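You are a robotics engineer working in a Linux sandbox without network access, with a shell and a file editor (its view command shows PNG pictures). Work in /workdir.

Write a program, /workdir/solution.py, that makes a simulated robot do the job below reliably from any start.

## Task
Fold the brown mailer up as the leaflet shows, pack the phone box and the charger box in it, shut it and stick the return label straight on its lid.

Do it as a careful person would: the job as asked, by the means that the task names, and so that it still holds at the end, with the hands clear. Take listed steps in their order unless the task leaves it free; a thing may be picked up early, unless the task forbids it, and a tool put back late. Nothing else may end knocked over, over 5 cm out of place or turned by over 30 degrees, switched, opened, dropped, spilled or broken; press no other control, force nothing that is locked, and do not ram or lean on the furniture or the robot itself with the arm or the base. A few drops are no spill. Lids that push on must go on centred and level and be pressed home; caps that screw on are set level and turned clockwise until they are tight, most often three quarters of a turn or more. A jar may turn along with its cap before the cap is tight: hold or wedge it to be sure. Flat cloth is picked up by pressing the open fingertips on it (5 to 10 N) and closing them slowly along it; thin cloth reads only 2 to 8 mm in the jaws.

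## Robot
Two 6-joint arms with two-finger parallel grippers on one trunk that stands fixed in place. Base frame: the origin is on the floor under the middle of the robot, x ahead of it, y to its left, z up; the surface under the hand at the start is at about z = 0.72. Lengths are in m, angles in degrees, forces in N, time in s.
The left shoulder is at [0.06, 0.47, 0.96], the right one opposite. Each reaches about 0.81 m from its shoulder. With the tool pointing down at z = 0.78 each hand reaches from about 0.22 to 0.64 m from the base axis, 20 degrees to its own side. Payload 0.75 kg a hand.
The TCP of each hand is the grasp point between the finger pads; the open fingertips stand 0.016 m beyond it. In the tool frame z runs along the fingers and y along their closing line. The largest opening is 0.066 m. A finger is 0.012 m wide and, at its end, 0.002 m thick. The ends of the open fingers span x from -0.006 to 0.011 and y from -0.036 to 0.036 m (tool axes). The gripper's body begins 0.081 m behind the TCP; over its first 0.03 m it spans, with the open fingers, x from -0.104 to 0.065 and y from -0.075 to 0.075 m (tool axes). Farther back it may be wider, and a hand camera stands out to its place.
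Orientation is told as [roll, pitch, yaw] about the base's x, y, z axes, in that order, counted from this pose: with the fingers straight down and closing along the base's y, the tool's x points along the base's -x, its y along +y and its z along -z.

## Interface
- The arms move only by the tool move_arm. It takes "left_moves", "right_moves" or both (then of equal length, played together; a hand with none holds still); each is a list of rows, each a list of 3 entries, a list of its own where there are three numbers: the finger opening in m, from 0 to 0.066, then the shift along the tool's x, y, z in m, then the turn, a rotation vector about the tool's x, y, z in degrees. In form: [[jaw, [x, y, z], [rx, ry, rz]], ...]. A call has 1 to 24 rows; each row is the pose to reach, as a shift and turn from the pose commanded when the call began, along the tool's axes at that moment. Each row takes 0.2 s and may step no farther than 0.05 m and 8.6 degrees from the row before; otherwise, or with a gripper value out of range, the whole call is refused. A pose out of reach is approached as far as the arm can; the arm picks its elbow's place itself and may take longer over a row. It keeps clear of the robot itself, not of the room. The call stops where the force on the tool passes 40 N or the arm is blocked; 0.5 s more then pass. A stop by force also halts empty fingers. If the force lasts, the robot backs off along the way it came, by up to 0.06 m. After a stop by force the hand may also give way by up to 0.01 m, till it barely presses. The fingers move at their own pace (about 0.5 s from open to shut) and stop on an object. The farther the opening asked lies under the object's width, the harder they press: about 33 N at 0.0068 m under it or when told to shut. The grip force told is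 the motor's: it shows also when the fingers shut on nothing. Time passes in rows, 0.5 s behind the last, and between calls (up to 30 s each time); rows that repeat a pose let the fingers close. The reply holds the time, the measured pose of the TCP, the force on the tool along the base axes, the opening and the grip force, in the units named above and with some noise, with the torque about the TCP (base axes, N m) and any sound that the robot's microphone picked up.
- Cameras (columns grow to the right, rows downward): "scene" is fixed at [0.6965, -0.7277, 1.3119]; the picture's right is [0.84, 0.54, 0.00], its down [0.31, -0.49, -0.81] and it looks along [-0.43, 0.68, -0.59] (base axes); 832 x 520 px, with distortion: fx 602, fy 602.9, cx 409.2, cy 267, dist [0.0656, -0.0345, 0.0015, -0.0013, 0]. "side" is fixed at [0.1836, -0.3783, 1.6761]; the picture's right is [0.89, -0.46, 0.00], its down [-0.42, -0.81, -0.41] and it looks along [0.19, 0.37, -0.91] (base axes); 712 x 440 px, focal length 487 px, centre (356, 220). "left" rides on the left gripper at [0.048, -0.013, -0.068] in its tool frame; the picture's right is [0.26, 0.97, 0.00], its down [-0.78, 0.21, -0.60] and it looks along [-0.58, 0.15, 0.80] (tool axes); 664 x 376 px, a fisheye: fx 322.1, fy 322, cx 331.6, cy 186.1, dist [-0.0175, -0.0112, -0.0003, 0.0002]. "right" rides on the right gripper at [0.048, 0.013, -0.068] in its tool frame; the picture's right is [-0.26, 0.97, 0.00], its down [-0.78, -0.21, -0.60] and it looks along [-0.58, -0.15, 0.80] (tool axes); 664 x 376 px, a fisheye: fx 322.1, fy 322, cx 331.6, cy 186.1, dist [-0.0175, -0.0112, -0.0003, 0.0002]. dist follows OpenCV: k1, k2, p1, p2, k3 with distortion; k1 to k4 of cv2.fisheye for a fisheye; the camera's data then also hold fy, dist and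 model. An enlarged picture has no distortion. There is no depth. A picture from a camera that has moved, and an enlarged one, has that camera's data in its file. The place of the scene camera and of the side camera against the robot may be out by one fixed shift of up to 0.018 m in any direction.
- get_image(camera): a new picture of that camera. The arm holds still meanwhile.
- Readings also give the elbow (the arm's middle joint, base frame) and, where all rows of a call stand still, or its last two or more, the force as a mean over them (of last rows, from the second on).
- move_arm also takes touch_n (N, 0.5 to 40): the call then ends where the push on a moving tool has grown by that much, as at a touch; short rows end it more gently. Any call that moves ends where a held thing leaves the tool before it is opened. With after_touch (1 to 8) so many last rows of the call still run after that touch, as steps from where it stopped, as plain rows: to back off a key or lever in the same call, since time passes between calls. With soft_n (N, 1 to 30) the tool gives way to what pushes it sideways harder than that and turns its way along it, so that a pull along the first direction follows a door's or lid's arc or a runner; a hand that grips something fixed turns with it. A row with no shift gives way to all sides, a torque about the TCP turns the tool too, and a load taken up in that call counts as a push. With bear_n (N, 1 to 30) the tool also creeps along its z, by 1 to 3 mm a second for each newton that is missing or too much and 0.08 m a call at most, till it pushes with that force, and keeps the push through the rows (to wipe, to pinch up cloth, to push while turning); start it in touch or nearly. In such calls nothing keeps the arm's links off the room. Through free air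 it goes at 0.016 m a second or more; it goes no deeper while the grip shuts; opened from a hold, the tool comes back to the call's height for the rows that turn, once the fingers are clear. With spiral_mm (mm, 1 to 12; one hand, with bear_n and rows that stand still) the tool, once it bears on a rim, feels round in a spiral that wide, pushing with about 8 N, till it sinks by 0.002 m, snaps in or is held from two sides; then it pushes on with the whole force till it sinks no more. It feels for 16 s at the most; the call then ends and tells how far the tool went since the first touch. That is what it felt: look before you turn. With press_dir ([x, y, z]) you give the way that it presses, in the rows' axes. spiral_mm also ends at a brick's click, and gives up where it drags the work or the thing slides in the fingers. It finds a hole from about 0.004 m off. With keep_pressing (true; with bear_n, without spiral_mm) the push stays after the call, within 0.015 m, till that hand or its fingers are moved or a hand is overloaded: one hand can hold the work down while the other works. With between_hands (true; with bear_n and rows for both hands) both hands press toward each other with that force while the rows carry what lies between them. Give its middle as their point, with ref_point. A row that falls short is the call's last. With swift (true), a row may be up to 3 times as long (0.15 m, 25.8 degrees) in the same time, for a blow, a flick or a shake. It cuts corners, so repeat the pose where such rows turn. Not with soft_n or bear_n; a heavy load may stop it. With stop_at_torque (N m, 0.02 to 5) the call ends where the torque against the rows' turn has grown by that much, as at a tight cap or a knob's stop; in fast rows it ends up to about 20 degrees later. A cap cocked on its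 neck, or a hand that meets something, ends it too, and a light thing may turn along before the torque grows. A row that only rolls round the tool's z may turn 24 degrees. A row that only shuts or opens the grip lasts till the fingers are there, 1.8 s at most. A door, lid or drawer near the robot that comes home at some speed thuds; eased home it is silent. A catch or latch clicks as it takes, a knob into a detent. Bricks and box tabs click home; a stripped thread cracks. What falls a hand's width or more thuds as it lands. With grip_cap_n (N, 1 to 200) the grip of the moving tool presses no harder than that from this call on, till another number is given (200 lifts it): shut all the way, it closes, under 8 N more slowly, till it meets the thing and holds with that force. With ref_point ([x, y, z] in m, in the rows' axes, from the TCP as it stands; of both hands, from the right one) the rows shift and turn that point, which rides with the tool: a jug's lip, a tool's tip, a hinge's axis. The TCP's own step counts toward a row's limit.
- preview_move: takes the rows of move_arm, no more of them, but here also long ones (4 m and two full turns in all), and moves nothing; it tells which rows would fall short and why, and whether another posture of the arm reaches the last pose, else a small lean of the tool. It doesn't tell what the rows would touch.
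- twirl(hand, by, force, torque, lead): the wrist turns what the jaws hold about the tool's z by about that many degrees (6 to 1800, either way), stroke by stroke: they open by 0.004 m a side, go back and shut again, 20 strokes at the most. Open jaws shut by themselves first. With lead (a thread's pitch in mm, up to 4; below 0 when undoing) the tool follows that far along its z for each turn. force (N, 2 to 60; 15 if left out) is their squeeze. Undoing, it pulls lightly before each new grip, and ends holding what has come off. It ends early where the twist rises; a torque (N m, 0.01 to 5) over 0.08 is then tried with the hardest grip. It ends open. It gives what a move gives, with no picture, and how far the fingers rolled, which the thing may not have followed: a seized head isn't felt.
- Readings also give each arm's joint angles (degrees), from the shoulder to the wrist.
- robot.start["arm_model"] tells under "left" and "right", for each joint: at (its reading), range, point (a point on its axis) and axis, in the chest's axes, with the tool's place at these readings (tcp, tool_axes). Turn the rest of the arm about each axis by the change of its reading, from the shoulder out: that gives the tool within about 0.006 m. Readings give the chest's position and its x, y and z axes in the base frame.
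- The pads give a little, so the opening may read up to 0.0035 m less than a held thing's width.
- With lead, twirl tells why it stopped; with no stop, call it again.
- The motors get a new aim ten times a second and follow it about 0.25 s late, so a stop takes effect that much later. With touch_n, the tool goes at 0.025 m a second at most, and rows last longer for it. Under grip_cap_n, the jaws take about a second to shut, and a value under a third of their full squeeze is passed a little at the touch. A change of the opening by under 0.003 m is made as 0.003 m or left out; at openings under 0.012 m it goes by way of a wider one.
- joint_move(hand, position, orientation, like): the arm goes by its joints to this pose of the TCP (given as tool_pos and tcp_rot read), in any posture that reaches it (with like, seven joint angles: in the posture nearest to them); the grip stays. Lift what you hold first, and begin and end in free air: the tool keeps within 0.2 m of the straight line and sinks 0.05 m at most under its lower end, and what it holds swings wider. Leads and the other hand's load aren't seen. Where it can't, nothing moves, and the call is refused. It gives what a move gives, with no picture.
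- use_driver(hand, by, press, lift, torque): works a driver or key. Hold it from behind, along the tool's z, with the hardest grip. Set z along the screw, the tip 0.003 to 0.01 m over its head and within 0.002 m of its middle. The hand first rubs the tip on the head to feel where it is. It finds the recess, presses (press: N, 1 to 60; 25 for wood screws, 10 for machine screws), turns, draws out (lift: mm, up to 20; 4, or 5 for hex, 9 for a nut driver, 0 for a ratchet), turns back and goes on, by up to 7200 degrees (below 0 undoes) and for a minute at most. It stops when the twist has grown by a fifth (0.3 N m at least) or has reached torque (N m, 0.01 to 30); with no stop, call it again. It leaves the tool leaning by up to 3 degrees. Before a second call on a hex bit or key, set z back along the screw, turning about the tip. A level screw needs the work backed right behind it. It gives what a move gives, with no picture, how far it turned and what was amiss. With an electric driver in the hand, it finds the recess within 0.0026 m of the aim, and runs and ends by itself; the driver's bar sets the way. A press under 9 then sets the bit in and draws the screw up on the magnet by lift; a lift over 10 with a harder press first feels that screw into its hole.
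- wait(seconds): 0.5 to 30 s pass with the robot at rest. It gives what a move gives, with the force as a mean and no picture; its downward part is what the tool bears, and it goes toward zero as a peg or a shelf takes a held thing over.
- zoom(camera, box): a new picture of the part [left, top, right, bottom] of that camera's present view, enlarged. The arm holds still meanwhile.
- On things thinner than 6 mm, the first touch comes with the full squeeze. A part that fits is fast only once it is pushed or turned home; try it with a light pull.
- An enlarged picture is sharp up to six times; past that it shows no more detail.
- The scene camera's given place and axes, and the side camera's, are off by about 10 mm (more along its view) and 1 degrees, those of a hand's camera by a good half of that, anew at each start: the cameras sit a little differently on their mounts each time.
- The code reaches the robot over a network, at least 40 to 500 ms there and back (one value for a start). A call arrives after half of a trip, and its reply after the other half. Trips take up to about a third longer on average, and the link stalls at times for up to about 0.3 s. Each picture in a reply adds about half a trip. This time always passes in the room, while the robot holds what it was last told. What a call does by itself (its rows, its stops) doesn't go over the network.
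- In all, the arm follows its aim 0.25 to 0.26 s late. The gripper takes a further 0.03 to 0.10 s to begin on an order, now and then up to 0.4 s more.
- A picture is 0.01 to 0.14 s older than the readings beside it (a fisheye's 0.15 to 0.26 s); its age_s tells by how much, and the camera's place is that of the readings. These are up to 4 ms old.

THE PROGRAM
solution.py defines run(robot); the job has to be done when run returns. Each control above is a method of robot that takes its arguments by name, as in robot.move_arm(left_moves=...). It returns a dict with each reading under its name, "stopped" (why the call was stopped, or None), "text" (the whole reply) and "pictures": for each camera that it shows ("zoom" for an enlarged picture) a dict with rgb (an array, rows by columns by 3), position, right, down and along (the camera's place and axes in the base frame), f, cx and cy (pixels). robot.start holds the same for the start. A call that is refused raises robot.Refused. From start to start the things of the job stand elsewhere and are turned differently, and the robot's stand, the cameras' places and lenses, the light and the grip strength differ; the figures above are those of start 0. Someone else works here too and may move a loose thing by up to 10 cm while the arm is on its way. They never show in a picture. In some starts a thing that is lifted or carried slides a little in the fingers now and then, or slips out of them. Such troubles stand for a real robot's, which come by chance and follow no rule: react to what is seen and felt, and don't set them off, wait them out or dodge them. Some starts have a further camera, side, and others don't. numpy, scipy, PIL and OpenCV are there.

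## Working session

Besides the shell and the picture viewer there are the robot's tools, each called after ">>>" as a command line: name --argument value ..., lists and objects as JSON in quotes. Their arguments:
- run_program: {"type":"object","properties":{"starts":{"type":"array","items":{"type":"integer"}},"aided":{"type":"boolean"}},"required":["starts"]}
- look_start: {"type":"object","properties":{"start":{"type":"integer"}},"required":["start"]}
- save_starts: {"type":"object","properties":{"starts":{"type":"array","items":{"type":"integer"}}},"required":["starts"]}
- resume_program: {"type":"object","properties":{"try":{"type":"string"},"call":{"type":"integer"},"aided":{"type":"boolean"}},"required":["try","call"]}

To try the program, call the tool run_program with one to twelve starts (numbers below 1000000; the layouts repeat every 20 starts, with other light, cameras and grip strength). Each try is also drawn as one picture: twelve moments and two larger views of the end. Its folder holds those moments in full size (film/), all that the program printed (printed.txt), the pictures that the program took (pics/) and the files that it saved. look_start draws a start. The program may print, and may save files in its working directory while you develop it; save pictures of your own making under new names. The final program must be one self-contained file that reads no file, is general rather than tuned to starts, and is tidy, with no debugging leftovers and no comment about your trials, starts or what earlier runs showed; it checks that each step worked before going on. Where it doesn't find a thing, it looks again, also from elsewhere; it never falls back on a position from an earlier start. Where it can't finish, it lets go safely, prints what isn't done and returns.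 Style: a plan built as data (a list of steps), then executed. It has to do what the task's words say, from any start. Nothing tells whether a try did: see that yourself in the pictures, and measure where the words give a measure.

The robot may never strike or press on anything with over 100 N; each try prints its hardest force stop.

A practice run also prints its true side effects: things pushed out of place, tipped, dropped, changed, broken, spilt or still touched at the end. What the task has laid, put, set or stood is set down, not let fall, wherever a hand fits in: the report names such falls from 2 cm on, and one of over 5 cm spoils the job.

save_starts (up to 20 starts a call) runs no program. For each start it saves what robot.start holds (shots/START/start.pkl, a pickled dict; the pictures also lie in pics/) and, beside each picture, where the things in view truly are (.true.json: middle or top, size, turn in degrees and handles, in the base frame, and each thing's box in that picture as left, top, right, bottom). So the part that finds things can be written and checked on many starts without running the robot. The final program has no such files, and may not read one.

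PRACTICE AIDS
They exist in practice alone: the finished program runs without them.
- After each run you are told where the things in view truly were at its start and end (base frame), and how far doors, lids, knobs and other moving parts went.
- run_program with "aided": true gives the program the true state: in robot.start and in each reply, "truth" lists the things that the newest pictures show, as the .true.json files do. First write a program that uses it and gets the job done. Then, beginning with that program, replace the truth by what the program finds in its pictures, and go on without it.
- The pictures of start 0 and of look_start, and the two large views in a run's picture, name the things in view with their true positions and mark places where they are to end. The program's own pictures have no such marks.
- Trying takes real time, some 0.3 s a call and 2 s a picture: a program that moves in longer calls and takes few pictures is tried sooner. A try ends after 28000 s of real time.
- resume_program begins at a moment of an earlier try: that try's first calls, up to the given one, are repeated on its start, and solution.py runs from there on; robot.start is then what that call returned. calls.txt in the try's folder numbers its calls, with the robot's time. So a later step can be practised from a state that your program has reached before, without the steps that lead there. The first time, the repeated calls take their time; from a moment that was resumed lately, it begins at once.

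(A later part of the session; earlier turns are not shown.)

```bash
cd /workdir/src; cat f_strokes.py
```

```text
# ---------------------------------------------------------------- strokes

class Way:
    """A waypoint of the left hand in the mailer's frame; the right hand takes its mirror image.

    The tip of one finger (1 or -1; 0 for the middle between them) lies at p when the fingers
    are jaw apart. grip is the opening asked for, and push the force that the tip is to exert.
    """

    def __init__(self, p, R, jaw=0, finger=0, grip=None, push=(0, 0, 0)):
        self.p, self.R, self.jaw, self.finger = np.array(p, float), R, jaw, finger
        self.grip, self.push = jaw if grip is None else grip, push

    def but(self, shift=(0, 0, 0), back=0, jaw=None, **changes):
        """The same waypoint without its push, shifted, drawn back along the fingers or otherwise changed."""
        way = Way(self.p + shift - back * self.R[:, 2], self.R, self.jaw, self.finger, self.grip)
        if jaw is not None:
            way.jaw = way.grip = jaw
        vars(way).update(changes)
        return way

    def offset(self, side):
        return TIP + [0, side * self.finger * (self.jaw / 2 + 1) / 1e3, 0]

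    def pose(self, side):
        M = np.diag([1., side, 1.])
        return at_tip(M @ self.p / 1e3, M @ self.R @ M, self.offset(side))


Move = namedtuple('Move', 'who verb ways options')
OWN, OTHER, BOTH = (1,), (-1,), (1, -1)
LOOKOUT = Way((0, 250, 170), lean(0, 0, 270), 66)
BYPASS = 245                                # a box in the hand passes the wings this far to the left
HOLD_FLAT = {'front': Way((35, 25, 2.8), lean(0, 25, 90), 50), 'back': Way((0, 207, 2.8), lean(0, 9, 90), 50)}
HOLD_BASE = Way((-12, 27, 3.2), lean(-4, 24, 200))
HOLD_WALL = Way((-15, 92, 61.5), lean(0, 36))


def move(verb, *ways, who=OWN, **options):
    return [Move(who, verb, ways, options)]


def perch(way):
    """Where a hand turns to a waypoint's orientation, clear of everything."""
    return Way((-15, 195, 145), way.R, way.grip)


def reach(*ways, who=OWN, flip=False):
    return (move('turn', perch(ways[0]), who=who, flip=flip)
            + move('go', *ways, who=who, step=25, hold=1) + move('settle', who=who))


def leave(*ways, who=OWN):
    return move('go', *ways, perch(ways[-1]), who=who, step=30) + move('relax', who=who)


def press(way, force, who=OWN):
    touching, pressing = (way.but(push=(0, 0, -share)) for share in (min(force, 7), force))
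    return (reach(way.but((0, 10, 95)), way.but((0, 0, 7)), who=who) + move('go', way, who=who, step=4)
            + move('go', touching, who=who, hold=1) + move('ground', who=who)
            + move('go', pressing, who=who, hold=1) + move('arrive', who=who, within=8))


def release(way, who=OWN):
    return move('go', way, way.but((0, 0, 12)), who=who, step=10) + leave(way.but((0, 10, 95)), who=who)


def held(stroke, hold, force):
    """A stroke during which the other hand holds the mailer down."""
    return stroke[:1] + press(hold, force, OTHER) + stroke[1:] + release(hold, OTHER)


def mirrored(stroke):
    return [step._replace(who=tuple(-w for w in step.who)) for step in stroke]


def on_panel(name, point, **angles):
    """A point of the flat blank, and its panel's axes, with the mailer folded to these angles."""
    frame = fold(angles)[name]
    return apply(frame, point), frame[:3, :3]


def tow_by_pressing(u, v, *slopes):
    """Slide the flat blank under the fingertips of both hands."""
    enter, part = [], []
    for who, slope in zip((OWN, OTHER), slopes):
        way = Way((u, v, CARD), lean(0, slope, 270))
        enter += press(way, 7, who)
        part += release(way, who)
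    return enter + move('tow', who=BOTH, step=5, turn=1.5) + part


def tow_by_wall(angle, slope):
    """Slide the mailer by its front wall."""
    p, R = on_panel('front', (-100, 45, 0), front=angle)
    free = Way(p, R @ tool((-np.cos(rad(slope)), np.sin(rad(slope)), 0), UP), 30)
    grip = free.but(jaw=0)
    return (reach(free.but(back=70), free.but(back=22)) + move('go', free, step=8, hold=1) + move('go', grip, hold=4)
            + move('feel', least=0.5, most=6) + move('go', grip.but((0, 0, 2))) + move('tow', step=7, turn=2)
            + move('settle') + move('go', free, hold=3) + leave(free.but(back=70)))


def tow_by_corners(slope):
    """Slide the folded mailer with the fingers of each hand astride one of two opposite corners."""
    enter, part = [], []
    for who, end in ((OWN, 1), (OTHER, -1)):
        outward = np.array([end, 1, 0]) / np.sqrt(2)
        astride = Way((58 * end, 99.5, 45) - 9 * outward, lean(0, slope, 270 - 45 * end), 34)
        free = astride.but(22 * outward)
        enter += reach(free.but((0, 25, 70)), free, who=who) + move('go', astride, who=who, step=5, hold=1)
        part += move('go', free, who=who, step=8) + leave(free.but((0, 25, 70)), who=who)
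    return enter + move('tow', who=BOTH, squeeze=6, step=5, turn=1.5) + part


def tow_options(angles):
    """The (stroke, side) options for towing the mailer as it is folded, the best one first."""
    if angles['lid'] > 30:
        return [(tow_by_corners(slope), side) for slope in (25, 35) for side in (1, -1)]
    if angles['front'] > 60:
        return [(tow_by_wall(angles['front'], slope), side) for slope in (8, 24) for side in (1, -1)]
    return [(tow_by_pressing(*point, *slopes), 1) for point in ((85, 120), (30, 125), (170, 110))
            for slopes in ((8, 8), (0, 22), (22, 0), (22, 22))]


def pinch_stroke(u, edge, top=30, spin=0):
    """One fingertip bears on the card while the other takes a flap by its edge and raises it."""
    finger = 1 if spin else -1
    ways = [Way((u, edge - 62, CARD), lean(0, -a, spin), 61 - 5 * (a / 50) ** 2, finger, push=(0, 0, -9))
            for a in (-2.4, 0, 3, 7, 12, 18, 24, 30, 36) if a <= top]
    end = ways[-1].but(jaw=66)
    return (press(ways[0].but(jaw=66), 9) + move('pinch', *ways)
            + move('go', end.but((0, 0, 12)), step=5, grip_cap_n=200) + leave(end.but((0, 15, 90))))


# The wall's angle, its ear's bend, and how far the hand is turned toward the wall's top.
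WALL_KEYS = {'front': ((45, 36, 26), (70, 20, 42), (90, 0, 47), (105, -7, 47), (120, -13, 47),
                       (135, -18, 47), (152, -26, 47), (164, -33, 47)),
             'back': ((45, 26, 24), (70, 12, 30), (90, 0, 30), (105, -5, 30), (120, -12, 30),
                      (135, -19, 30), (152, -28, 30))}


def ear_grip(wall, angle, bend, turn):
    sign = 1 if wall == 'back' else -1
    wrist = np.array([sign * np.sin(rad(turn)), np.cos(rad(turn)), 0])
    p, R = on_panel(wall + '_earL', np.array([sign * 86, 120, -2.4]) - 6 * wrist,
                    **{wall: angle, wall + '_earL': bend})
    return Way(p, R @ tool(wrist, -UP), 3, 1, grip=0, push=(0, 0, min(0, 90 - angle) / 15))


def take_flat_wall(wall, turn):
    """Slide a finger under a wall's raised ear, grip the ear and start the wall upward."""
    grip = ear_grip(wall, 0, 46, turn)
    out = unit(-grip.R[:, 2] * [1, 1, 0])
    under = [Way(grip.p * [1, 1, 0] + out * d + UP * z, grip.R, 66, 1) for d, z in ((43, 4.5), (35, 2.5), (5, 4))]
    rising = ear_grip(wall, 20, 44 if wall == 'front' else 39, turn + (WALL_KEYS[wall][0][2] - turn) / 3)
    return (reach(under[0].but((0, 0, 60)), under[0], flip=wall == 'back') + move('go', *under[1:], step=8)
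            + move('go', grip.but(grip=3), step=5) + move('go', grip, hold=3) + move('feel', least=0.5, most=6),
            move('go', rising, *[ear_grip(wall, *key) for key in WALL_KEYS[wall][:2]], step=8, turn=5))


def take_standing_wall(wall, angle, bend):
    """Grip the ear of a wall that is part of the way up."""
    grip = ear_grip(wall, angle, bend, WALL_KEYS[wall][1][2])
    open_ = grip.but(jaw=36, finger=0)
    return (reach(open_.but(back=50), open_, flip=wall == 'back') + move('go', grip, hold=4)
            + move('feel', least=0.5, most=6), [])


def wall_stroke(wall, take, rise):
    """Take a wall by its ear, bend it well past upright and let the crease set."""
    over = [ear_grip(wall, *key) for key in WALL_KEYS[wall][2:]]
    free = over[0].but(jaw=30, finger=0)
    return held(take + rise + move('go', *over, step=8, turn=5, hold=2) + move('dwell', seconds=30)
                + move('go', *over[-2::-1], step=8, turn=6) + move('go', free, hold=2) + leave(free.but(back=50)),
                HOLD_FLAT[wall], 12)


# The sweeping fingertip (u, v, z) and the opening, on the way in and on the way out.
EAR_KEYS = {'back': (((60, 131, 26, 8), (41, 127, 29, 22), (28, 116, 33, 38), (22, 100, 37, 47), (23, 86, 33, 47),
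                      (30, 74, 26, 35), (40, 66, 22, 24), (47, 65, 21, 16)),
                     ((43, 65, 21, 16), (37, 66, 22, 21), (27, 74, 24, 29), (21, 84, 26, 32), (21, 94, 28, 46))),
            'front': (((62, 131, 22, 8), (41, 127, 26, 22), (28, 116, 31, 38), (22, 100, 36, 48), (23, 86, 33, 48),
                       (30, 74, 26, 33), (41, 67, 22, 18), (48, 65, 22, 11)),
                      ((41, 65, 22, 11), (34, 67, 22, 18), (26, 74, 24, 26), (21, 84, 26, 31), (21, 94, 28, 46)))}


def ear_stroke(wall, angle, bend):
    """One finger sweeps an ear round and squeezes it to its wall; the other backs the wall."""
    sign = 1 if wall == 'back' else -1
    corner = on_panel(wall + '_earL', (sign * 100, 146.5, 0), **{wall: angle, wall + '_earL': min(bend, 0)})[0]

    def way(u, v, z, jaw, slant=0.):
        wrist = (slant - 0.24, 0.8, 0.55) if wall == 'back' else (slant, 0.7, 0.7)
        return Way((sign * u, v, z), tool(wrist, np.array([1., 0, 0])), jaw, -sign)

    inward, outward = EAR_KEYS[wall]
    first = way(max(abs(corner[0]), 58) + 23, 134, 28, 4, 0.16)
    return (reach(first.but(back=50), first, flip=True)
            + move('go', way(*inward[0], 0.07), *[way(*key) for key in inward[1:]], step=10, hold=2)
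            + move('go', *[way(*key) for key in outward], step=12) + leave(way(*outward[-1]).but(back=70)))


# The rolling fingertip (v, z), the hand's lean, the opening, and the force outward and downward.
ROLL_KEYS = {'over': ((172, 64, 42, 54, 0, 0), (145, 60, 42, 54, 0, 0), (117, 73, 42, 54, 0, 0), (89, 74, 38, 54, 0, 2)),
             'again': ((138, 80, 50, 66, 0, 0), (88, 88, 50, 66, 0, 0), (66, 85, 45, 66, 0, 0), (53, 77, 40, 62, 0, 0),
                       (57, 61, 30, 50, 0, 2), (62, 50, 20, 42, 0, 3)),
             'crease': ((81, 66, 30, 50, 0, 6), (80, 56, 22, 44, 0, 9)),
             'down': ((73, 54, 20, 42, 0, 4), (67, 46, 15, 38, 0, 4), (67, 34, 10, 32, 0, 5), (71, 23, 3, 30, 1, 2),
                      (80, 21, -2, 26, 3, -4))}


def side_stroke(creased=False):
    """Raise a side, roll its inner wall over, and squeeze and draw it into the slots.

    A flat side is lifted from underneath. One that is creased already is pushed upright by the outer finger.
    """
    def squeeze(slope, z, force, grip=0):
        return Way((u, 90, z), lean(9, slope, 180), 8.4, 1, grip=grip, push=(0, 0, -force))

    u, R = -28, lean(8, 45, 180)
    over, again, crease, down = ([Way((u, v, z), lean(9, slope, 180), jaw, 1, push=(0, out, -force))
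                                  for v, z, slope, jaw, out, force in keys] for keys in ROLL_KEYS.values())
    if creased:
        stroke = reach(again[0].but((0, 0, 45)), again[0], flip=True) + move('go', *again[1:], step=7, turn=4, hold=1)
    else:
        under = [Way((u, v, z), R, 50, -1) for v, z in ((232, 4.5), (226, 2.5), (206, 4))]
        lift = [Way((u, 98 + r * np.cos(rad(a)), r * np.sin(rad(a))), R, 50, -1)
                for a, r in ((15, 105), (35, 103), (55, 102), (75, 100), (95, 97), (112, 92), (122, 88))]
        stroke = (reach(under[0].but((0, 0, 60)), under[0], flip=True) + move('go', *under[1:], step=5)
                  + move('go', *lift, step=15, hold=1) + move('go', *lift[-2:2:-1], step=20)
                  + move('go', lift[3].but(back=50), over[0].but(back=10), over[0], hold=1)
                  + move('go', *over[1:], step=10) + move('go', *crease, step=5, hold=1) + move('dwell', seconds=10))
    free = Way((u, 78, 19), lean(9, 0, 180), 36, 1)
    rocking = squeeze(-2, 24, -2, 24), squeeze(-2, 25, -3), squeeze(7, 25, -3), squeeze(1, 24, -2)
    return (stroke + move('go', *down[creased:], step=6, hold=1) + move('go', squeeze(1, 23, -4), step=4, hold=3)
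            + move('rock', *rocking, width=9.6)
            + move('go', squeeze(-2, 18, 9), hold=3, grip_cap_n=10) + move('go', squeeze(-2, 18, 9, 12), hold=2)
            + move('go', free, step=4, hold=2, grip_cap_n=200)
            + leave(free.but((0, 0, 75)), free.but((0, 40, 100), R=R)))


def seat_stroke(force=25):
    """Press on a rolled wall so that its tabs click home."""
    way = Way((-24, 89.5, 62), lean(-6, 3, 270))
    return press(way, force) + move('dwell', seconds=1) + release(way)


def pick_ways(R):
    """In a frame under a box's middle: where the hand's camera sees the box, and where the hand grips it."""
    return Way(18 * UP - R @ (-47, 0, 99), R, 66), Way((0, 0, 4 + 33 * abs(R[2, 1])), R, 66)


def holding(width):
    return move('feel', least=width - 6, most=width + 4)


def pick_stroke(R, width):
    """Grip a box that lies on the table, and lift it."""
    above, way = pick_ways(R)
    return (move('go', above, way.but((0, 0, 30)), step=20, hold=1) + move('settle') + move('go', way, step=8, hold=1)
            + move('arrive', within=11) + move('settle') + move('go', way.but(grip=0), hold=4) + holding(width)
            + move('go', way.but((0, 0, 30), grip=0), above.but(grip=0), step=15, hold=1) + holding(width))


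def slide_stroke(slope, shift):
    """Press on a box and slide it by a shift, in a frame under its middle."""
    start = Way((0, 0, 18), lean(slope))
    end, above = start.but(shift), (50 * np.sin(rad(slope)), 0, 120)
    return (move('turn', start.but(above), flip=False) + move('go', start.but((0, 0, 12)), step=15, hold=1)
            + move('settle') + move('go', start, start.but(push=(0, 0, -5)), step=4, hold=1)
            + move('go', end.but(push=(0, 0, -5)), step=6, hold=1)
            + move('go', end, end.but((0, 0, 12)), end.but(above), step=12) + move('relax'))


def return_stroke(R, beside):
    """Set the box in the hand back where it was taken from."""
    above, way = pick_ways(R)
    return (move('turn', beside.but(grip=0), flip=False) + move('go', above.but(grip=0), way.but((0, 0, 30), grip=0))
            + move('go', way.but((0, 0, 2), grip=0), step=6, hold=1) + move('go', way, hold=3)
            + move('go', way.but((0, 0, 30)), above, beside))


def put_stroke(way):
    """Set the box in the hand down inside the mailer."""
    beside, above = (way.but(p=np.array(p, float)) for p in ((-30, BYPASS, 110), (-20, 0, 110)))
    opening = way.jaw + 6
    free = way.but(jaw=opening)
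    return (move('turn', beside, flip=False) + holding(way.jaw) + move('go', above, way.but(back=65), step=15, hold=1)
            + move('arrive', within=14) + move('settle') + holding(way.jaw)
            + move('go', way.but(back=12), step=8, hold=1) + move('arrive', within=14) + move('settle')
            + move('go', way, step=3, hold=1) + move('go', free, hold=3) + move('go', free.but(back=60), step=10)
            + move('go', above.but(jaw=opening), beside.but(jaw=opening), step=30) + move('relax'))


# For each box: where it is put, gripped across its width or, turned by a quarter, across its length.
PUTS = {'phone': [Way((8, 0, 10), lean(-12, 0, 270), 58, grip=0)],
        'charger': [Way((-3, 0, 25), lean(-5, 0, 270), 40, grip=0), Way((2, 0, 26), lean(-9, 0, 270), 56, grip=0)]}


def wing_grip(lid, wing, jaw=3, grip=0):
    p, R = on_panel('wingL', (195.3, 115.2, 0), back=88, lid=lid, wingL=wing)
    return Way(p, R @ tool((np.cos(rad(8)), np.sin(rad(8)), 0), -UP), jaw, grip=grip)


def on_lid(lid, R, r=92, v=20):
    return Way(on_panel('lid', (115.3 + r, v, -2.5), back=91, lid=lid)[0], R)


def wing_stroke(lid=0, left=0, right=0):
    """Fold both wings in, and lower the lid until the side walls hold them."""
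    off, downward = wing_grip(48, 93, 16, 16), [on_lid(a, lean(8, 28, 270)) for a in (48, 58, 68, 78, 88)]

    def take(who, wing):
        open_ = wing_grip(lid, wing, 50, 50)
        return (move('turn', open_.but((0, 25, 0), back=90), who=who, flip=False)
                + move('go', open_.but(back=30), open_, who=who, step=15, hold=1) + move('settle', who=who)
                + move('go', wing_grip(lid, wing), who=who, hold=5) + move('feel', who=who, least=0.5, most=6))

    def let_go(who):
        return (move('go', off, who=who, hold=2) + move('go', off.but(back=25), who=who, step=10)
                + move('go', off.but((0, 25, 50), back=25), who=who, step=20) + move('relax', who=who))

    inward = [wing_grip(0, a) for a in range(16, 97, 16) if a > min(left, right, 90)]
    return (take(OWN, left) + take(OTHER, right) + move('go', *inward, who=BOTH, step=8, turn=6, hold=1)
            + move('go', *[wing_grip(a, 96) for a in range(8, 49, 8)], who=BOTH, step=8, turn=4, hold=2)
            + let_go(OWN) + move('go', downward[0].but((5, 90, 60)), downward[0].but((15, 0, 15)), step=20, hold=1)
            + move('go', downward[0], step=6, hold=1) + let_go(OTHER)
            + move('go', off.but((0, 110, 60), back=25), who=OTHER) + press(HOLD_WALL, 15, OTHER)
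            + move('go', *downward[1:], downward[-1].but(push=(0, 0, -4)), step=6, hold=2) + move('dwell', seconds=5)
            + move('go', downward[3], downward[1], step=8) + leave(downward[1].but((0, 10, 60)))
            + release(HOLD_WALL, OTHER))


def tuck_grip(lid, tuck, jaw=3, grip=0):
    p, R = on_panel('tuck', (253.1, 72, 0), back=91, lid=lid, tuck=tuck)
    return Way(p, R @ tool((0, 1, 0), UP), jaw, grip=grip)


def crease_stroke(lid=65, tuck=0, dwell=8):
    """Take the tuck flap from the side and bend it past square."""
    open_, free = tuck_grip(lid, tuck, 44, 44), tuck_grip(44, 62, 14, 14)
    keys = [key for key in ((54, 22), (44, 45), (37, 68), (34, 90), (34, 110)) if key[1] > tuck + 10]
    return (reach(open_.but((0, 0, 25), back=70), open_.but(back=30), open_, flip=True)
            + move('go', tuck_grip(lid, tuck), hold=5) + move('feel', least=0.5, most=6)
            + move('go', *[tuck_grip(*key) for key in keys], step=6, turn=5, hold=1) + move('dwell', seconds=dwell)
            + move('go', tuck_grip(40, 80), tuck_grip(44, 62), step=6, turn=5) + move('go', free, hold=3)
            + move('go', free.but(back=25), step=8) + leave(free.but((0, 0, 25), back=70)))


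def corner_grip(lid, tuck, jaw, s, inward, down, v=-42):
    """One fingertip on the tuck flap, s from its crease, and the other on the lid."""
    p = on_panel('tuck', (225.1 + s, v, -2.5), back=91, lid=lid, tuck=tuck)[0]
    hinge = on_lid(lid, DOWN, 0, v).p
    d = unit(on_lid(lid, DOWN, 50, v).p - hinge)
    foot = (p - hinge) @ d
    q = hinge + d * (foot - np.sqrt(jaw ** 2 - norm(p - hinge) ** 2 + foot ** 2))
    return Way(p, lean(-deg(np.arctan2(q[2] - p[2], q[0] - p[0])), 24, 270), jaw, -1, push=(inward, 0, -down))


def tuck_stroke():
    """Squeeze the tuck flap under the lid and steer its edge in behind the front wall."""
    ways = [corner_grip(*key) for key in (
        (46, 58, 66, 40, 0, 0), (50, 76, 66, 42, 0.5, 0), (52, 92, 62, 42, 1, 0), (53, 108, 56, 40, 1.5, 0),
        (53, 122, 50, 38, 2, 0), (59, 119, 48, 33, 1.5, 1), (65, 114, 48, 28, 1, 2), (70, 108, 50, 24, 1, 4),
        (76, 101, 52, 19, 0, 5))]
    free = ways[-1].but((-8, 0, 3), jaw=66)
    return (reach(ways[0].but((0, 60, 50)), ways[0].but((0, 0, 15)))
            + move('go', *ways[:5], step=5, turn=4, hold=2) + move('settle')
            + move('go', *ways[5:], step=4, turn=3, hold=2) + move('relax')
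            + move('go', free, step=5, hold=1) + leave(free.but((0, 0, 55)), free.but((0, 80, 65))))


def shut_stroke(force=15):
    """Press the lid down."""
    ways = [on_lid(a, lean(0, 14, 270), v=0) for a in (66, 70, 80, 89)]
    return (reach(ways[0].but((0, 20, 55)), ways[0].but((0, 0, 15))) + move('go', *ways[1:], step=5, hold=1)
            + move('go', ways[-1].but(push=(0, 0, -force)), hold=3) + release(ways[-1]))


# How the label is held: the hand's turn from the label's axis, and where the fingertips lie on it.
Hold = namedtuple('Hold', 'turn u v')
LABEL_END = 31                              # u and v count from this far before the label's middle


def label_grip(p, slope, hold, jaw):
    """The label's near end, at p, between fingers that lie one above the other."""
    R = ry(rad(slope)) @ rx(rad(max(0, hold.turn - 60) / 3))
    wrist = -np.cos(rad(hold.turn)), np.sin(rad(hold.turn)), 0
    return Way(p + R @ (hold.u, hold.v, 0), R @ tool(wrist, -UP), jaw)


def aside(way, distance):
    """A waypoint drawn back, on the level, from the label."""
    return way.but(-distance * unit(way.R[:, 2] * [1, 1, 0]))


def peel_stroke(hold, slope, flip):
    """Take the label by the end that overhangs the feeder, in a frame under the label's middle."""
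    way = label_grip((-LABEL_END, 0, 74.5 + 10 * np.tan(rad(slope))), slope, hold, 28)
    before = aside(way, 26)
    return (move('turn', before.but((0, 0, 80)), flip=flip) + move('go', before, step=15, hold=1) + move('settle')
            + move('go', way, step=8, hold=1) + move('settle') + move('go', way.but(jaw=0), hold=5)
            + move('go', way.but((0, 0, 25), jaw=0), step=5) + move('go', way.but((0, 0, 90), jaw=0), step=15))


def show_stroke(hold, flip, v=22):
    """Hold the label over the lid, and bring the other hand's camera to face it."""
    way, viewer = label_grip((-15, v, 136), 38, hold, 0), Way((70, -v + 5, 165), lean(-6, 22, 180), 66)
    return (move('turn', way.but((0, 0, 25)), flip=flip) + move('go', way, step=12, hold=1) + move('settle')
            + move('turn', viewer.but((-30, 150, 0)), who=OTHER, flip=False) + move('go', viewer, who=OTHER, hold=1))


def stick_stroke(hold, v=22):
    """Lay the label on the lid, far end first; the other hand pins it while the fingers slide out."""
    ways = [label_grip((u, v, 61 + max(z, hold.turn / 4.5)), slope, hold, 0) for u, z, slope in (
        (-15, 75, 38), (-15, 50, 38), (-19, 40, 37), (-24, 28, 35), (-28, 16, 33), (-30, 10, 32))]
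    pin, free = Way((22, -v, 61), lean(12, 25, 270)), ways[-1].but(jaw=10)
    return (move('go', Way((40, 150, 165), lean(-6, 22, 180), 66), who=OTHER)
            + move('go', *ways[:2], step=12, hold=1) + move('settle')
            + move('go', *ways[2:], step=4, hold=1) + press(pin, 9, OTHER) + move('go', free, hold=4)
            + move('go', aside(free, 24), step=3, hold=1) + move('go', aside(free, 28).but((0, 0, 70)), step=15)
            + release(pin, OTHER))


def smooth_stroke(v=22):
    """Dab the label down all over with both fingertips."""
    dabs = [Way((0, v + across, 61), lean(0, 15, 270), jaw) for jaw, across in ((18, 15), (18, -15), (58, -15), (58, 15))]
    stroke = reach(dabs[0].but((0, 0, 60)), dabs[0].but((0, 0, 8)))
    for dab in dabs:
        stroke += move('go', dab.but((0, 0, 8)), dab, dab.but(push=(0, 0, -10)), step=6, hold=2)
        stroke += move('go', dab, dab.but((0, 0, 10)), step=8)
    return stroke + leave(dabs[-1].but((0, 0, 70)))
```

```bash
cd /workdir/src; cat g_room.py e_calib.py
```

```text
# ---------------------------------------------------------------- room for the strokes

# Solids of the hand, from (x0, x1, y0, y1) at one distance behind the fingertips to the next.
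FINGER = (((-2.5, 7.5, 0, 2), 0), ((-9, 14, 1.5, 11.5), 25), ((-22, 25, 4.5, 31), 75), ((-22, 25, 6, 41), 97))
HAND_BODY = ((((-20, 20, -73, 73), 95), ((-20, 20, -73, 73), 115)),
             (((-32, 32, -32, 32), 115), ((-32, 32, -32, 32), 240)),
             (((-110, -60, -22, 22), 110), ((-110, -25, -22, 22), 155)),
             (((35, 65, -30, 30), 82), ((25, 65, -30, 30), 115)))
PLATFORM_X, PLATFORM_TOP = 0.183, 122       # the robot's own stand
FAR_X = 0.615                               # the work stays on this side of the leaflets
RIGHT_Y = -0.27                             # and on this side of the bench's right part
CARD_ALLOWANCE = 10                         # the card may come this much nearer to a thing than a hand
CELL, CELLS = 5, 241
Bounds = namedtuple('Bounds', 'right left near')     # within these the table is known to be there and free


def skin(sections, step=9):
    """Points on the surface of a solid, in the tool frame (mm)."""
    points = []
    for (a, near), (b, far) in zip(sections, sections[1:]):
        for t in np.linspace(0, 1, int((far - near) / step) + 2):
            x0, x1, y0, y1 = np.add(a, t * np.subtract(b, a))
            corners = np.array([(x0, y0), (x1, y0), (x1, y1), (x0, y1)])
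            ring = np.r_[along(corners, step)[0], np.c_[corners, np.zeros(4)]]
            points.append(ring + [0, 0, 16 - near - t * (far - near)])
    return np.vstack(points)


FINGER_SKIN, BODY_SKIN = skin(FINGER), np.vstack([skin(part) for part in HAND_BODY])


def hand_points(T, jaw):
    finger = FINGER_SKIN + [0, jaw / 2, 0]
    return apply(T, np.vstack([finger, finger * [1, -1, 1], BODY_SKIN]) / 1e3)


def card_points(angles):
    frames = fold(angles)
    return np.vstack([apply(frames[name], along(panel.outline, 3.5)[0]) for name, panel in PANELS.items()])


class Thing(namedtuple('Thing', 'pose size')):
    """A block: the pose of its top's middle, and its length, width and height."""

    def rim(self):
        outline = apply(self.pose, along(rectangle(*self.size[:2]), 0.012, 0)[0])
        return np.r_[outline, self.pose[None, :3, 3]][:, :2]

    def height(self):
        return (self.pose[2, 3] - TABLE) * 1e3


class Sweep:
    """The space that a stroke takes up, in the mailer's frame, and the arms' ways through it."""

    def __init__(self, stroke, side, *shapes):
        self.card = np.vstack([np.zeros((0, 3))] + [card_points(angles) for angles in shapes])
        self.legs, points, commanded = [], [np.zeros((0, 3))], []
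        for hand in (1, -1):
            last = None
            for who, verb, ways, options in stroke:
                if hand * side not in who:
                    continue
                if verb == 'turn' or not self.legs:
                    last = None
                    self.legs.append((hand, options.get('flip', False), []))
                for way in ways:
                    T = way.pose(hand)
                    count = int(max(np.divide(apart(last[0], T), (0.012, 8)))) + 1 if last else 1
                    for t in np.arange(1, count + 1) / count:
                        at, jaw = (blend(last[0], T, t), last[1] + t * (way.jaw - last[1])) if last else (T, way.jaw)
                        points.append(hand_points(at, jaw) * 1e3)
                        commanded.append(points[-1] + UP * way.push[2])
                        if t == 1 or round(t * count) % 3 == 0:
                            self.legs[-1][2].append(at)
                    last = T, way.jaw
        self.points, self.maps = np.vstack(points), {}
        everything = np.r_[self.card, self.points]
        raised = np.vstack(commanded + [self.card[self.card[:, 2] > 70] + (CARD_ALLOWANCE, 0, 0)])
        self.hulls = [cv2.convexHull(np.float32(np.r_[p[p[:, 2] < height, :2], [[0, 0]]]))[:, 0]
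                      for p, height in ((raised, PLATFORM_TOP), (everything, 80), (everything, 18))]

    def distances(self, height):
        """A map of the distance (mm) to the nearest swept point below a height."""
        height = round(height)
        if height not in self.maps:
            maps = []
            for points in (self.card, self.points):
                cells = np.clip(points[points[:, 2] < height, :2] / CELL + CELLS / 2, 0, CELLS - 1).astype(int)
                taken = np.zeros((CELLS, CELLS), np.uint8)
                taken[cells[:, 0], cells[:, 1]] = 1
                taken = cv2.morphologyEx(taken, cv2.MORPH_CLOSE, np.ones((3, 3), np.uint8))
                for outline in cv2.findContours(taken, cv2.RETR_EXTERNAL, cv2.CHAIN_APPROX_SIMPLE)[0]:
                    cv2.fillPoly(taken, [outline], 1)
                outside, inside = (cv2.distanceTransform(m, cv2.DIST_L2, 5) for m in (1 - taken, taken))
                maps.append((np.minimum(outside, CELLS) - inside - 0.5) * CELL)
            self.maps[height] = np.minimum(maps[0] + CARD_ALLOWANCE, maps[1])
        return self.maps[height]

    def clearance(self, places, things):
        """The gap (mm) to the nearest thing for each place (x, y, yaw) of the mailer."""
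        x, y, c, s = places[:, :1], places[:, 1:2], np.cos(places[:, 2:]), np.sin(places[:, 2:])
        gap = np.full(len(places), 99.)
        for thing in things:
            dx, dy = thing.rim()[:, 0] - x, thing.rim()[:, 1] - y
            u, v = (np.clip(w * 1e3 / CELL + CELLS / 2, 0, CELLS - 1).astype(int)
                    for w in (c * dx + s * dy, c * dy - s * dx))
            gap = np.minimum(gap, self.distances(thing.height() + 9)[u, v].min(1))
        return gap

    def margins(self, places, bounds):
        """The gaps (mm) left to the robot's stand, to the far limit, and to the right and left bounds."""
        def extent(hull, axis):
            yaw = places[:, 2:] - axis * np.pi / 2
            return places[:, axis, None] * 1e3 + np.cos(yaw) * hull[:, 0] - np.sin(yaw) * hull[:, 1]

        return np.c_[extent(self.hulls[0], 0).min(1) - PLATFORM_X * 1e3, FAR_X * 1e3 - extent(self.hulls[1], 0).max(1),
                     extent(self.hulls[2], 1).min(1) - bounds.right * 1e3, (bounds.left - places[:, 1]) * 1e3 - 110]

    def leeway(self, place, arms):
        """The least leeway (degrees) of the arms' joints with the mailer at this place."""
        box, least = planar(*place), 99
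        for hand, flip, poses in self.legs:
            q = postures(hand, box @ poses[0])[flip]
            to_read = inv(arms[hand].error(q)) @ box
            for T in poses:
                q = ik(hand, to_read @ T, q)
                least = min(least, leeway(q))
            if least < -5:
                break
        return least


PLACES = np.array([(x, y, rad(yaw)) for x in np.arange(0.27, 0.451, 0.005)
                   for y in np.arange(-0.16, 0.241, 0.01) for yaw in range(-24, 25, 4)])
SHIFTS = np.array(list(product(np.arange(-0.26, 0.2, 0.01), np.arange(-0.08, 0.12, 0.01), [0])))
Choice = namedtuple('Choice', 'cost option place tow')


def span(places, place):
    """How far places lie from another, in mm, a degree counting as two."""
    return norm((places - place) * (1e3, 1e3, 2 * deg(1)), axis=-1)


def shortfall(value, wanted):
    """A cost that begins where a margin is less than wanted, and rises steeply once none is left."""
    return np.maximum(wanted - value, 0) + 10 * np.maximum(-value, 0)


class Planner:
    """Chooses where on the table the mailer lies for a stroke, and how it is towed there."""

    def __init__(self, arms, things, bounds, errand=None):
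        """errand holds the points that a hand passes when it fetches something."""
        self.arms, self.things, self.bounds = arms, things, bounds
        self.errand = None if errand is None else cKDTree(errand)

    def crowding(self, sweep, places):
        return (2 * shortfall(sweep.clearance(places, self.things), 22)
                + shortfall(sweep.margins(places, self.bounds), 6) @ (3, 1, 1, 1))

    def strain(self, sweep, place):
        cost = 4 * shortfall(sweep.leeway(place, self.arms), 7)
        if self.errand:
            cost += 3 * shortfall(self.errand.query(apply(planar(*place), sweep.card / 1e3))[0].min() * 1e3 - 8, 18)
        return cost

    def cost(self, sweep, place, ideal):
        return self.crowding(sweep, place[None])[0] + self.strain(sweep, place) + 0.15 * span(place, ideal)

    def tow(self, tows, start, end):
        """The cost and the index of the best way to tow the mailer from start to end."""
        path = np.linspace(start, end, 8)
        costs = []
        for sweep in tows:
            margins = sweep.margins(path, self.bounds)
            gaps = np.c_[sweep.clearance(path, self.things) - 12, margins[:, 1:]]
            costs.append(3 * np.maximum(np.minimum(gaps[0], 0) - gaps.min(0), 0).sum()
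                         + 3 * shortfall(margins[:, 0].min(), 2)
                         + 4 * shortfall(min(sweep.leeway(place, self.arms) for place in (start, end)), 3))
            if costs[-1] == 0:
                break
        return min(costs), int(np.argmin(costs))

    def best(self, sweeps, tows, now, ideal, fee, handicap):
        """The cheapest choice of a sweep, a place and, if need be, a tow.

        A tow costs a fee, and each sweep a handicap more than the one before.
        """
        best = min(Choice(self.cost(sweep, now, ideal) + handicap * k, k, now, None) for k, sweep in enumerate(sweeps))
        travel = 0.15 * span(PLACES, ideal) + 0.04 * span(PLACES, now) + fee
        for k, sweep in enumerate(sweeps):
            costs = self.crowding(sweep, PLACES) + travel + handicap * k
            tried = []
            for i in np.argsort(costs):
                if costs[i] >= best.cost or len(tried) > 400:
                    break
                if any(span(PLACES[i], place) < min(excess / 4, 30) for place, excess in tried):
                    continue
                cost = costs[i] + self.strain(sweep, PLACES[i])
                if cost < best.cost:
                    extra, tow = self.tow(tows, now, PLACES[i])
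                    cost += extra
                    if cost < best.cost:
                        best = Choice(cost, k, PLACES[i], tow)
                tried.append((PLACES[i], cost - best.cost))
        return best

    def parking(self, thing, lying, now, needs):
        """The cost and the shift that take a thing clear of some (sweep, place) needs, past the mailer as it lies."""
        x, y = thing.pose[0, 3] + SHIFTS[:, 0], thing.rim()[:, 1].max() + SHIFTS[:, 1]
        fine = (x >= self.bounds.near) & (x <= max(thing.pose[0, 3], 0.58)) & (y <= self.bounds.left + 0.002)
        others = cKDTree(np.vstack([other.rim() for other in self.things]))
        wanted = min(lying.clearance(now[None], [thing])[0], CARD_ALLOWANCE + 6)
        for t in np.linspace(0.1, 1, 10):
            fine &= lying.clearance(now - t * SHIFTS, [thing]) >= wanted
            fine &= others.query(thing.rim() + t * SHIFTS[:, None, :2])[0].min(1) > 0.01 + 0.025 * (t == 1)
        gap = np.min([sweep.clearance(place - SHIFTS, [thing]) for sweep, place in needs], 0)
        costs = np.where(fine, shortfall(gap, 22) + 0.5 * shortfall(gap, 40) + 60 * norm(SHIFTS, axis=1), np.inf)
        return costs.min(), SHIFTS[costs.argmin()]


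# ---------------------------------------------------------------- calibration on the flat blank

EXPECTED_ERROR = np.r_[[0.006] * 3, [0.012] * 6, 0.02, 0.02, 0.04, [0.002] * 3, [0.0015] * 3, [0.002] * 3]
# Fingertips, the azimuth that the hand points toward, its tilt and its roll.
SURVEY = (((0.34, 0.25, 0.89), -90, 0, 0), ((0.29, 0.05, 0.90), 0, 0, 0), ((0.33, 0.10, 0.85), -20, -12, -40),
          ((0.40, 0.13, 0.85), -70, 15, -70), ((0.33, 0.17, 0.85), -90, 0, 0), ((0.33, 0.08, 0.82), -90, 25, 25),
          ((0.32, 0.06, 0.83), -50, 30, 150), ((0.30, 0.06, 0.82), -30, 25, 20))


def survey_poses(side, y):
    for (x, out, z), azimuth, tilt, roll in SURVEY:
        R = rz(rad(azimuth * side)) @ ry(-rad(tilt)) @ DOWN @ rz(rad(roll * side))
        yield at_tip([x, out * side + y * (0.5 if y * side < 0 else 1), z], R)


def calibrate(arms, sightings, box):
    """Fit both arms' errors and the blank's pose to (view, camera pose on the blank) pairs.

    Returns the blank's pose and the miss (m) that is left for each view.
    """
    def unpack(x):
        return pose(box[:3, 3] + x[:3], rz(x[3]) @ box[:3, :3]), {1: x[4:25], -1: x[25:]}

    def misses(x):
        at, calibration = unpack(x)
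        errors = [inv(at @ seen) @ view.pose(calibration[view.arm.side]) for view, seen in sightings]
        return np.array([np.r_[apply(E, UP / 10) - UP / 10, 0.15 * rotvec(E[:3, :3])] for E in errors])

    scale = np.r_[[0.003] * 4, EXPECTED_ERROR, EXPECTED_ERROR]
    x = least_squares(lambda x: np.r_[misses(x).ravel() / 0.0004, x[2] / 0.003, x[4:] / scale[4:]],
                      np.zeros(len(scale)), loss='soft_l1', f_scale=2.5, x_scale=scale, max_nfev=15).x
    at, calibration = unpack(x)
    for side, arm in arms.items():
        arm.calibration = calibration[side]
    return at, np.abs(misses(x)).max(1)
```

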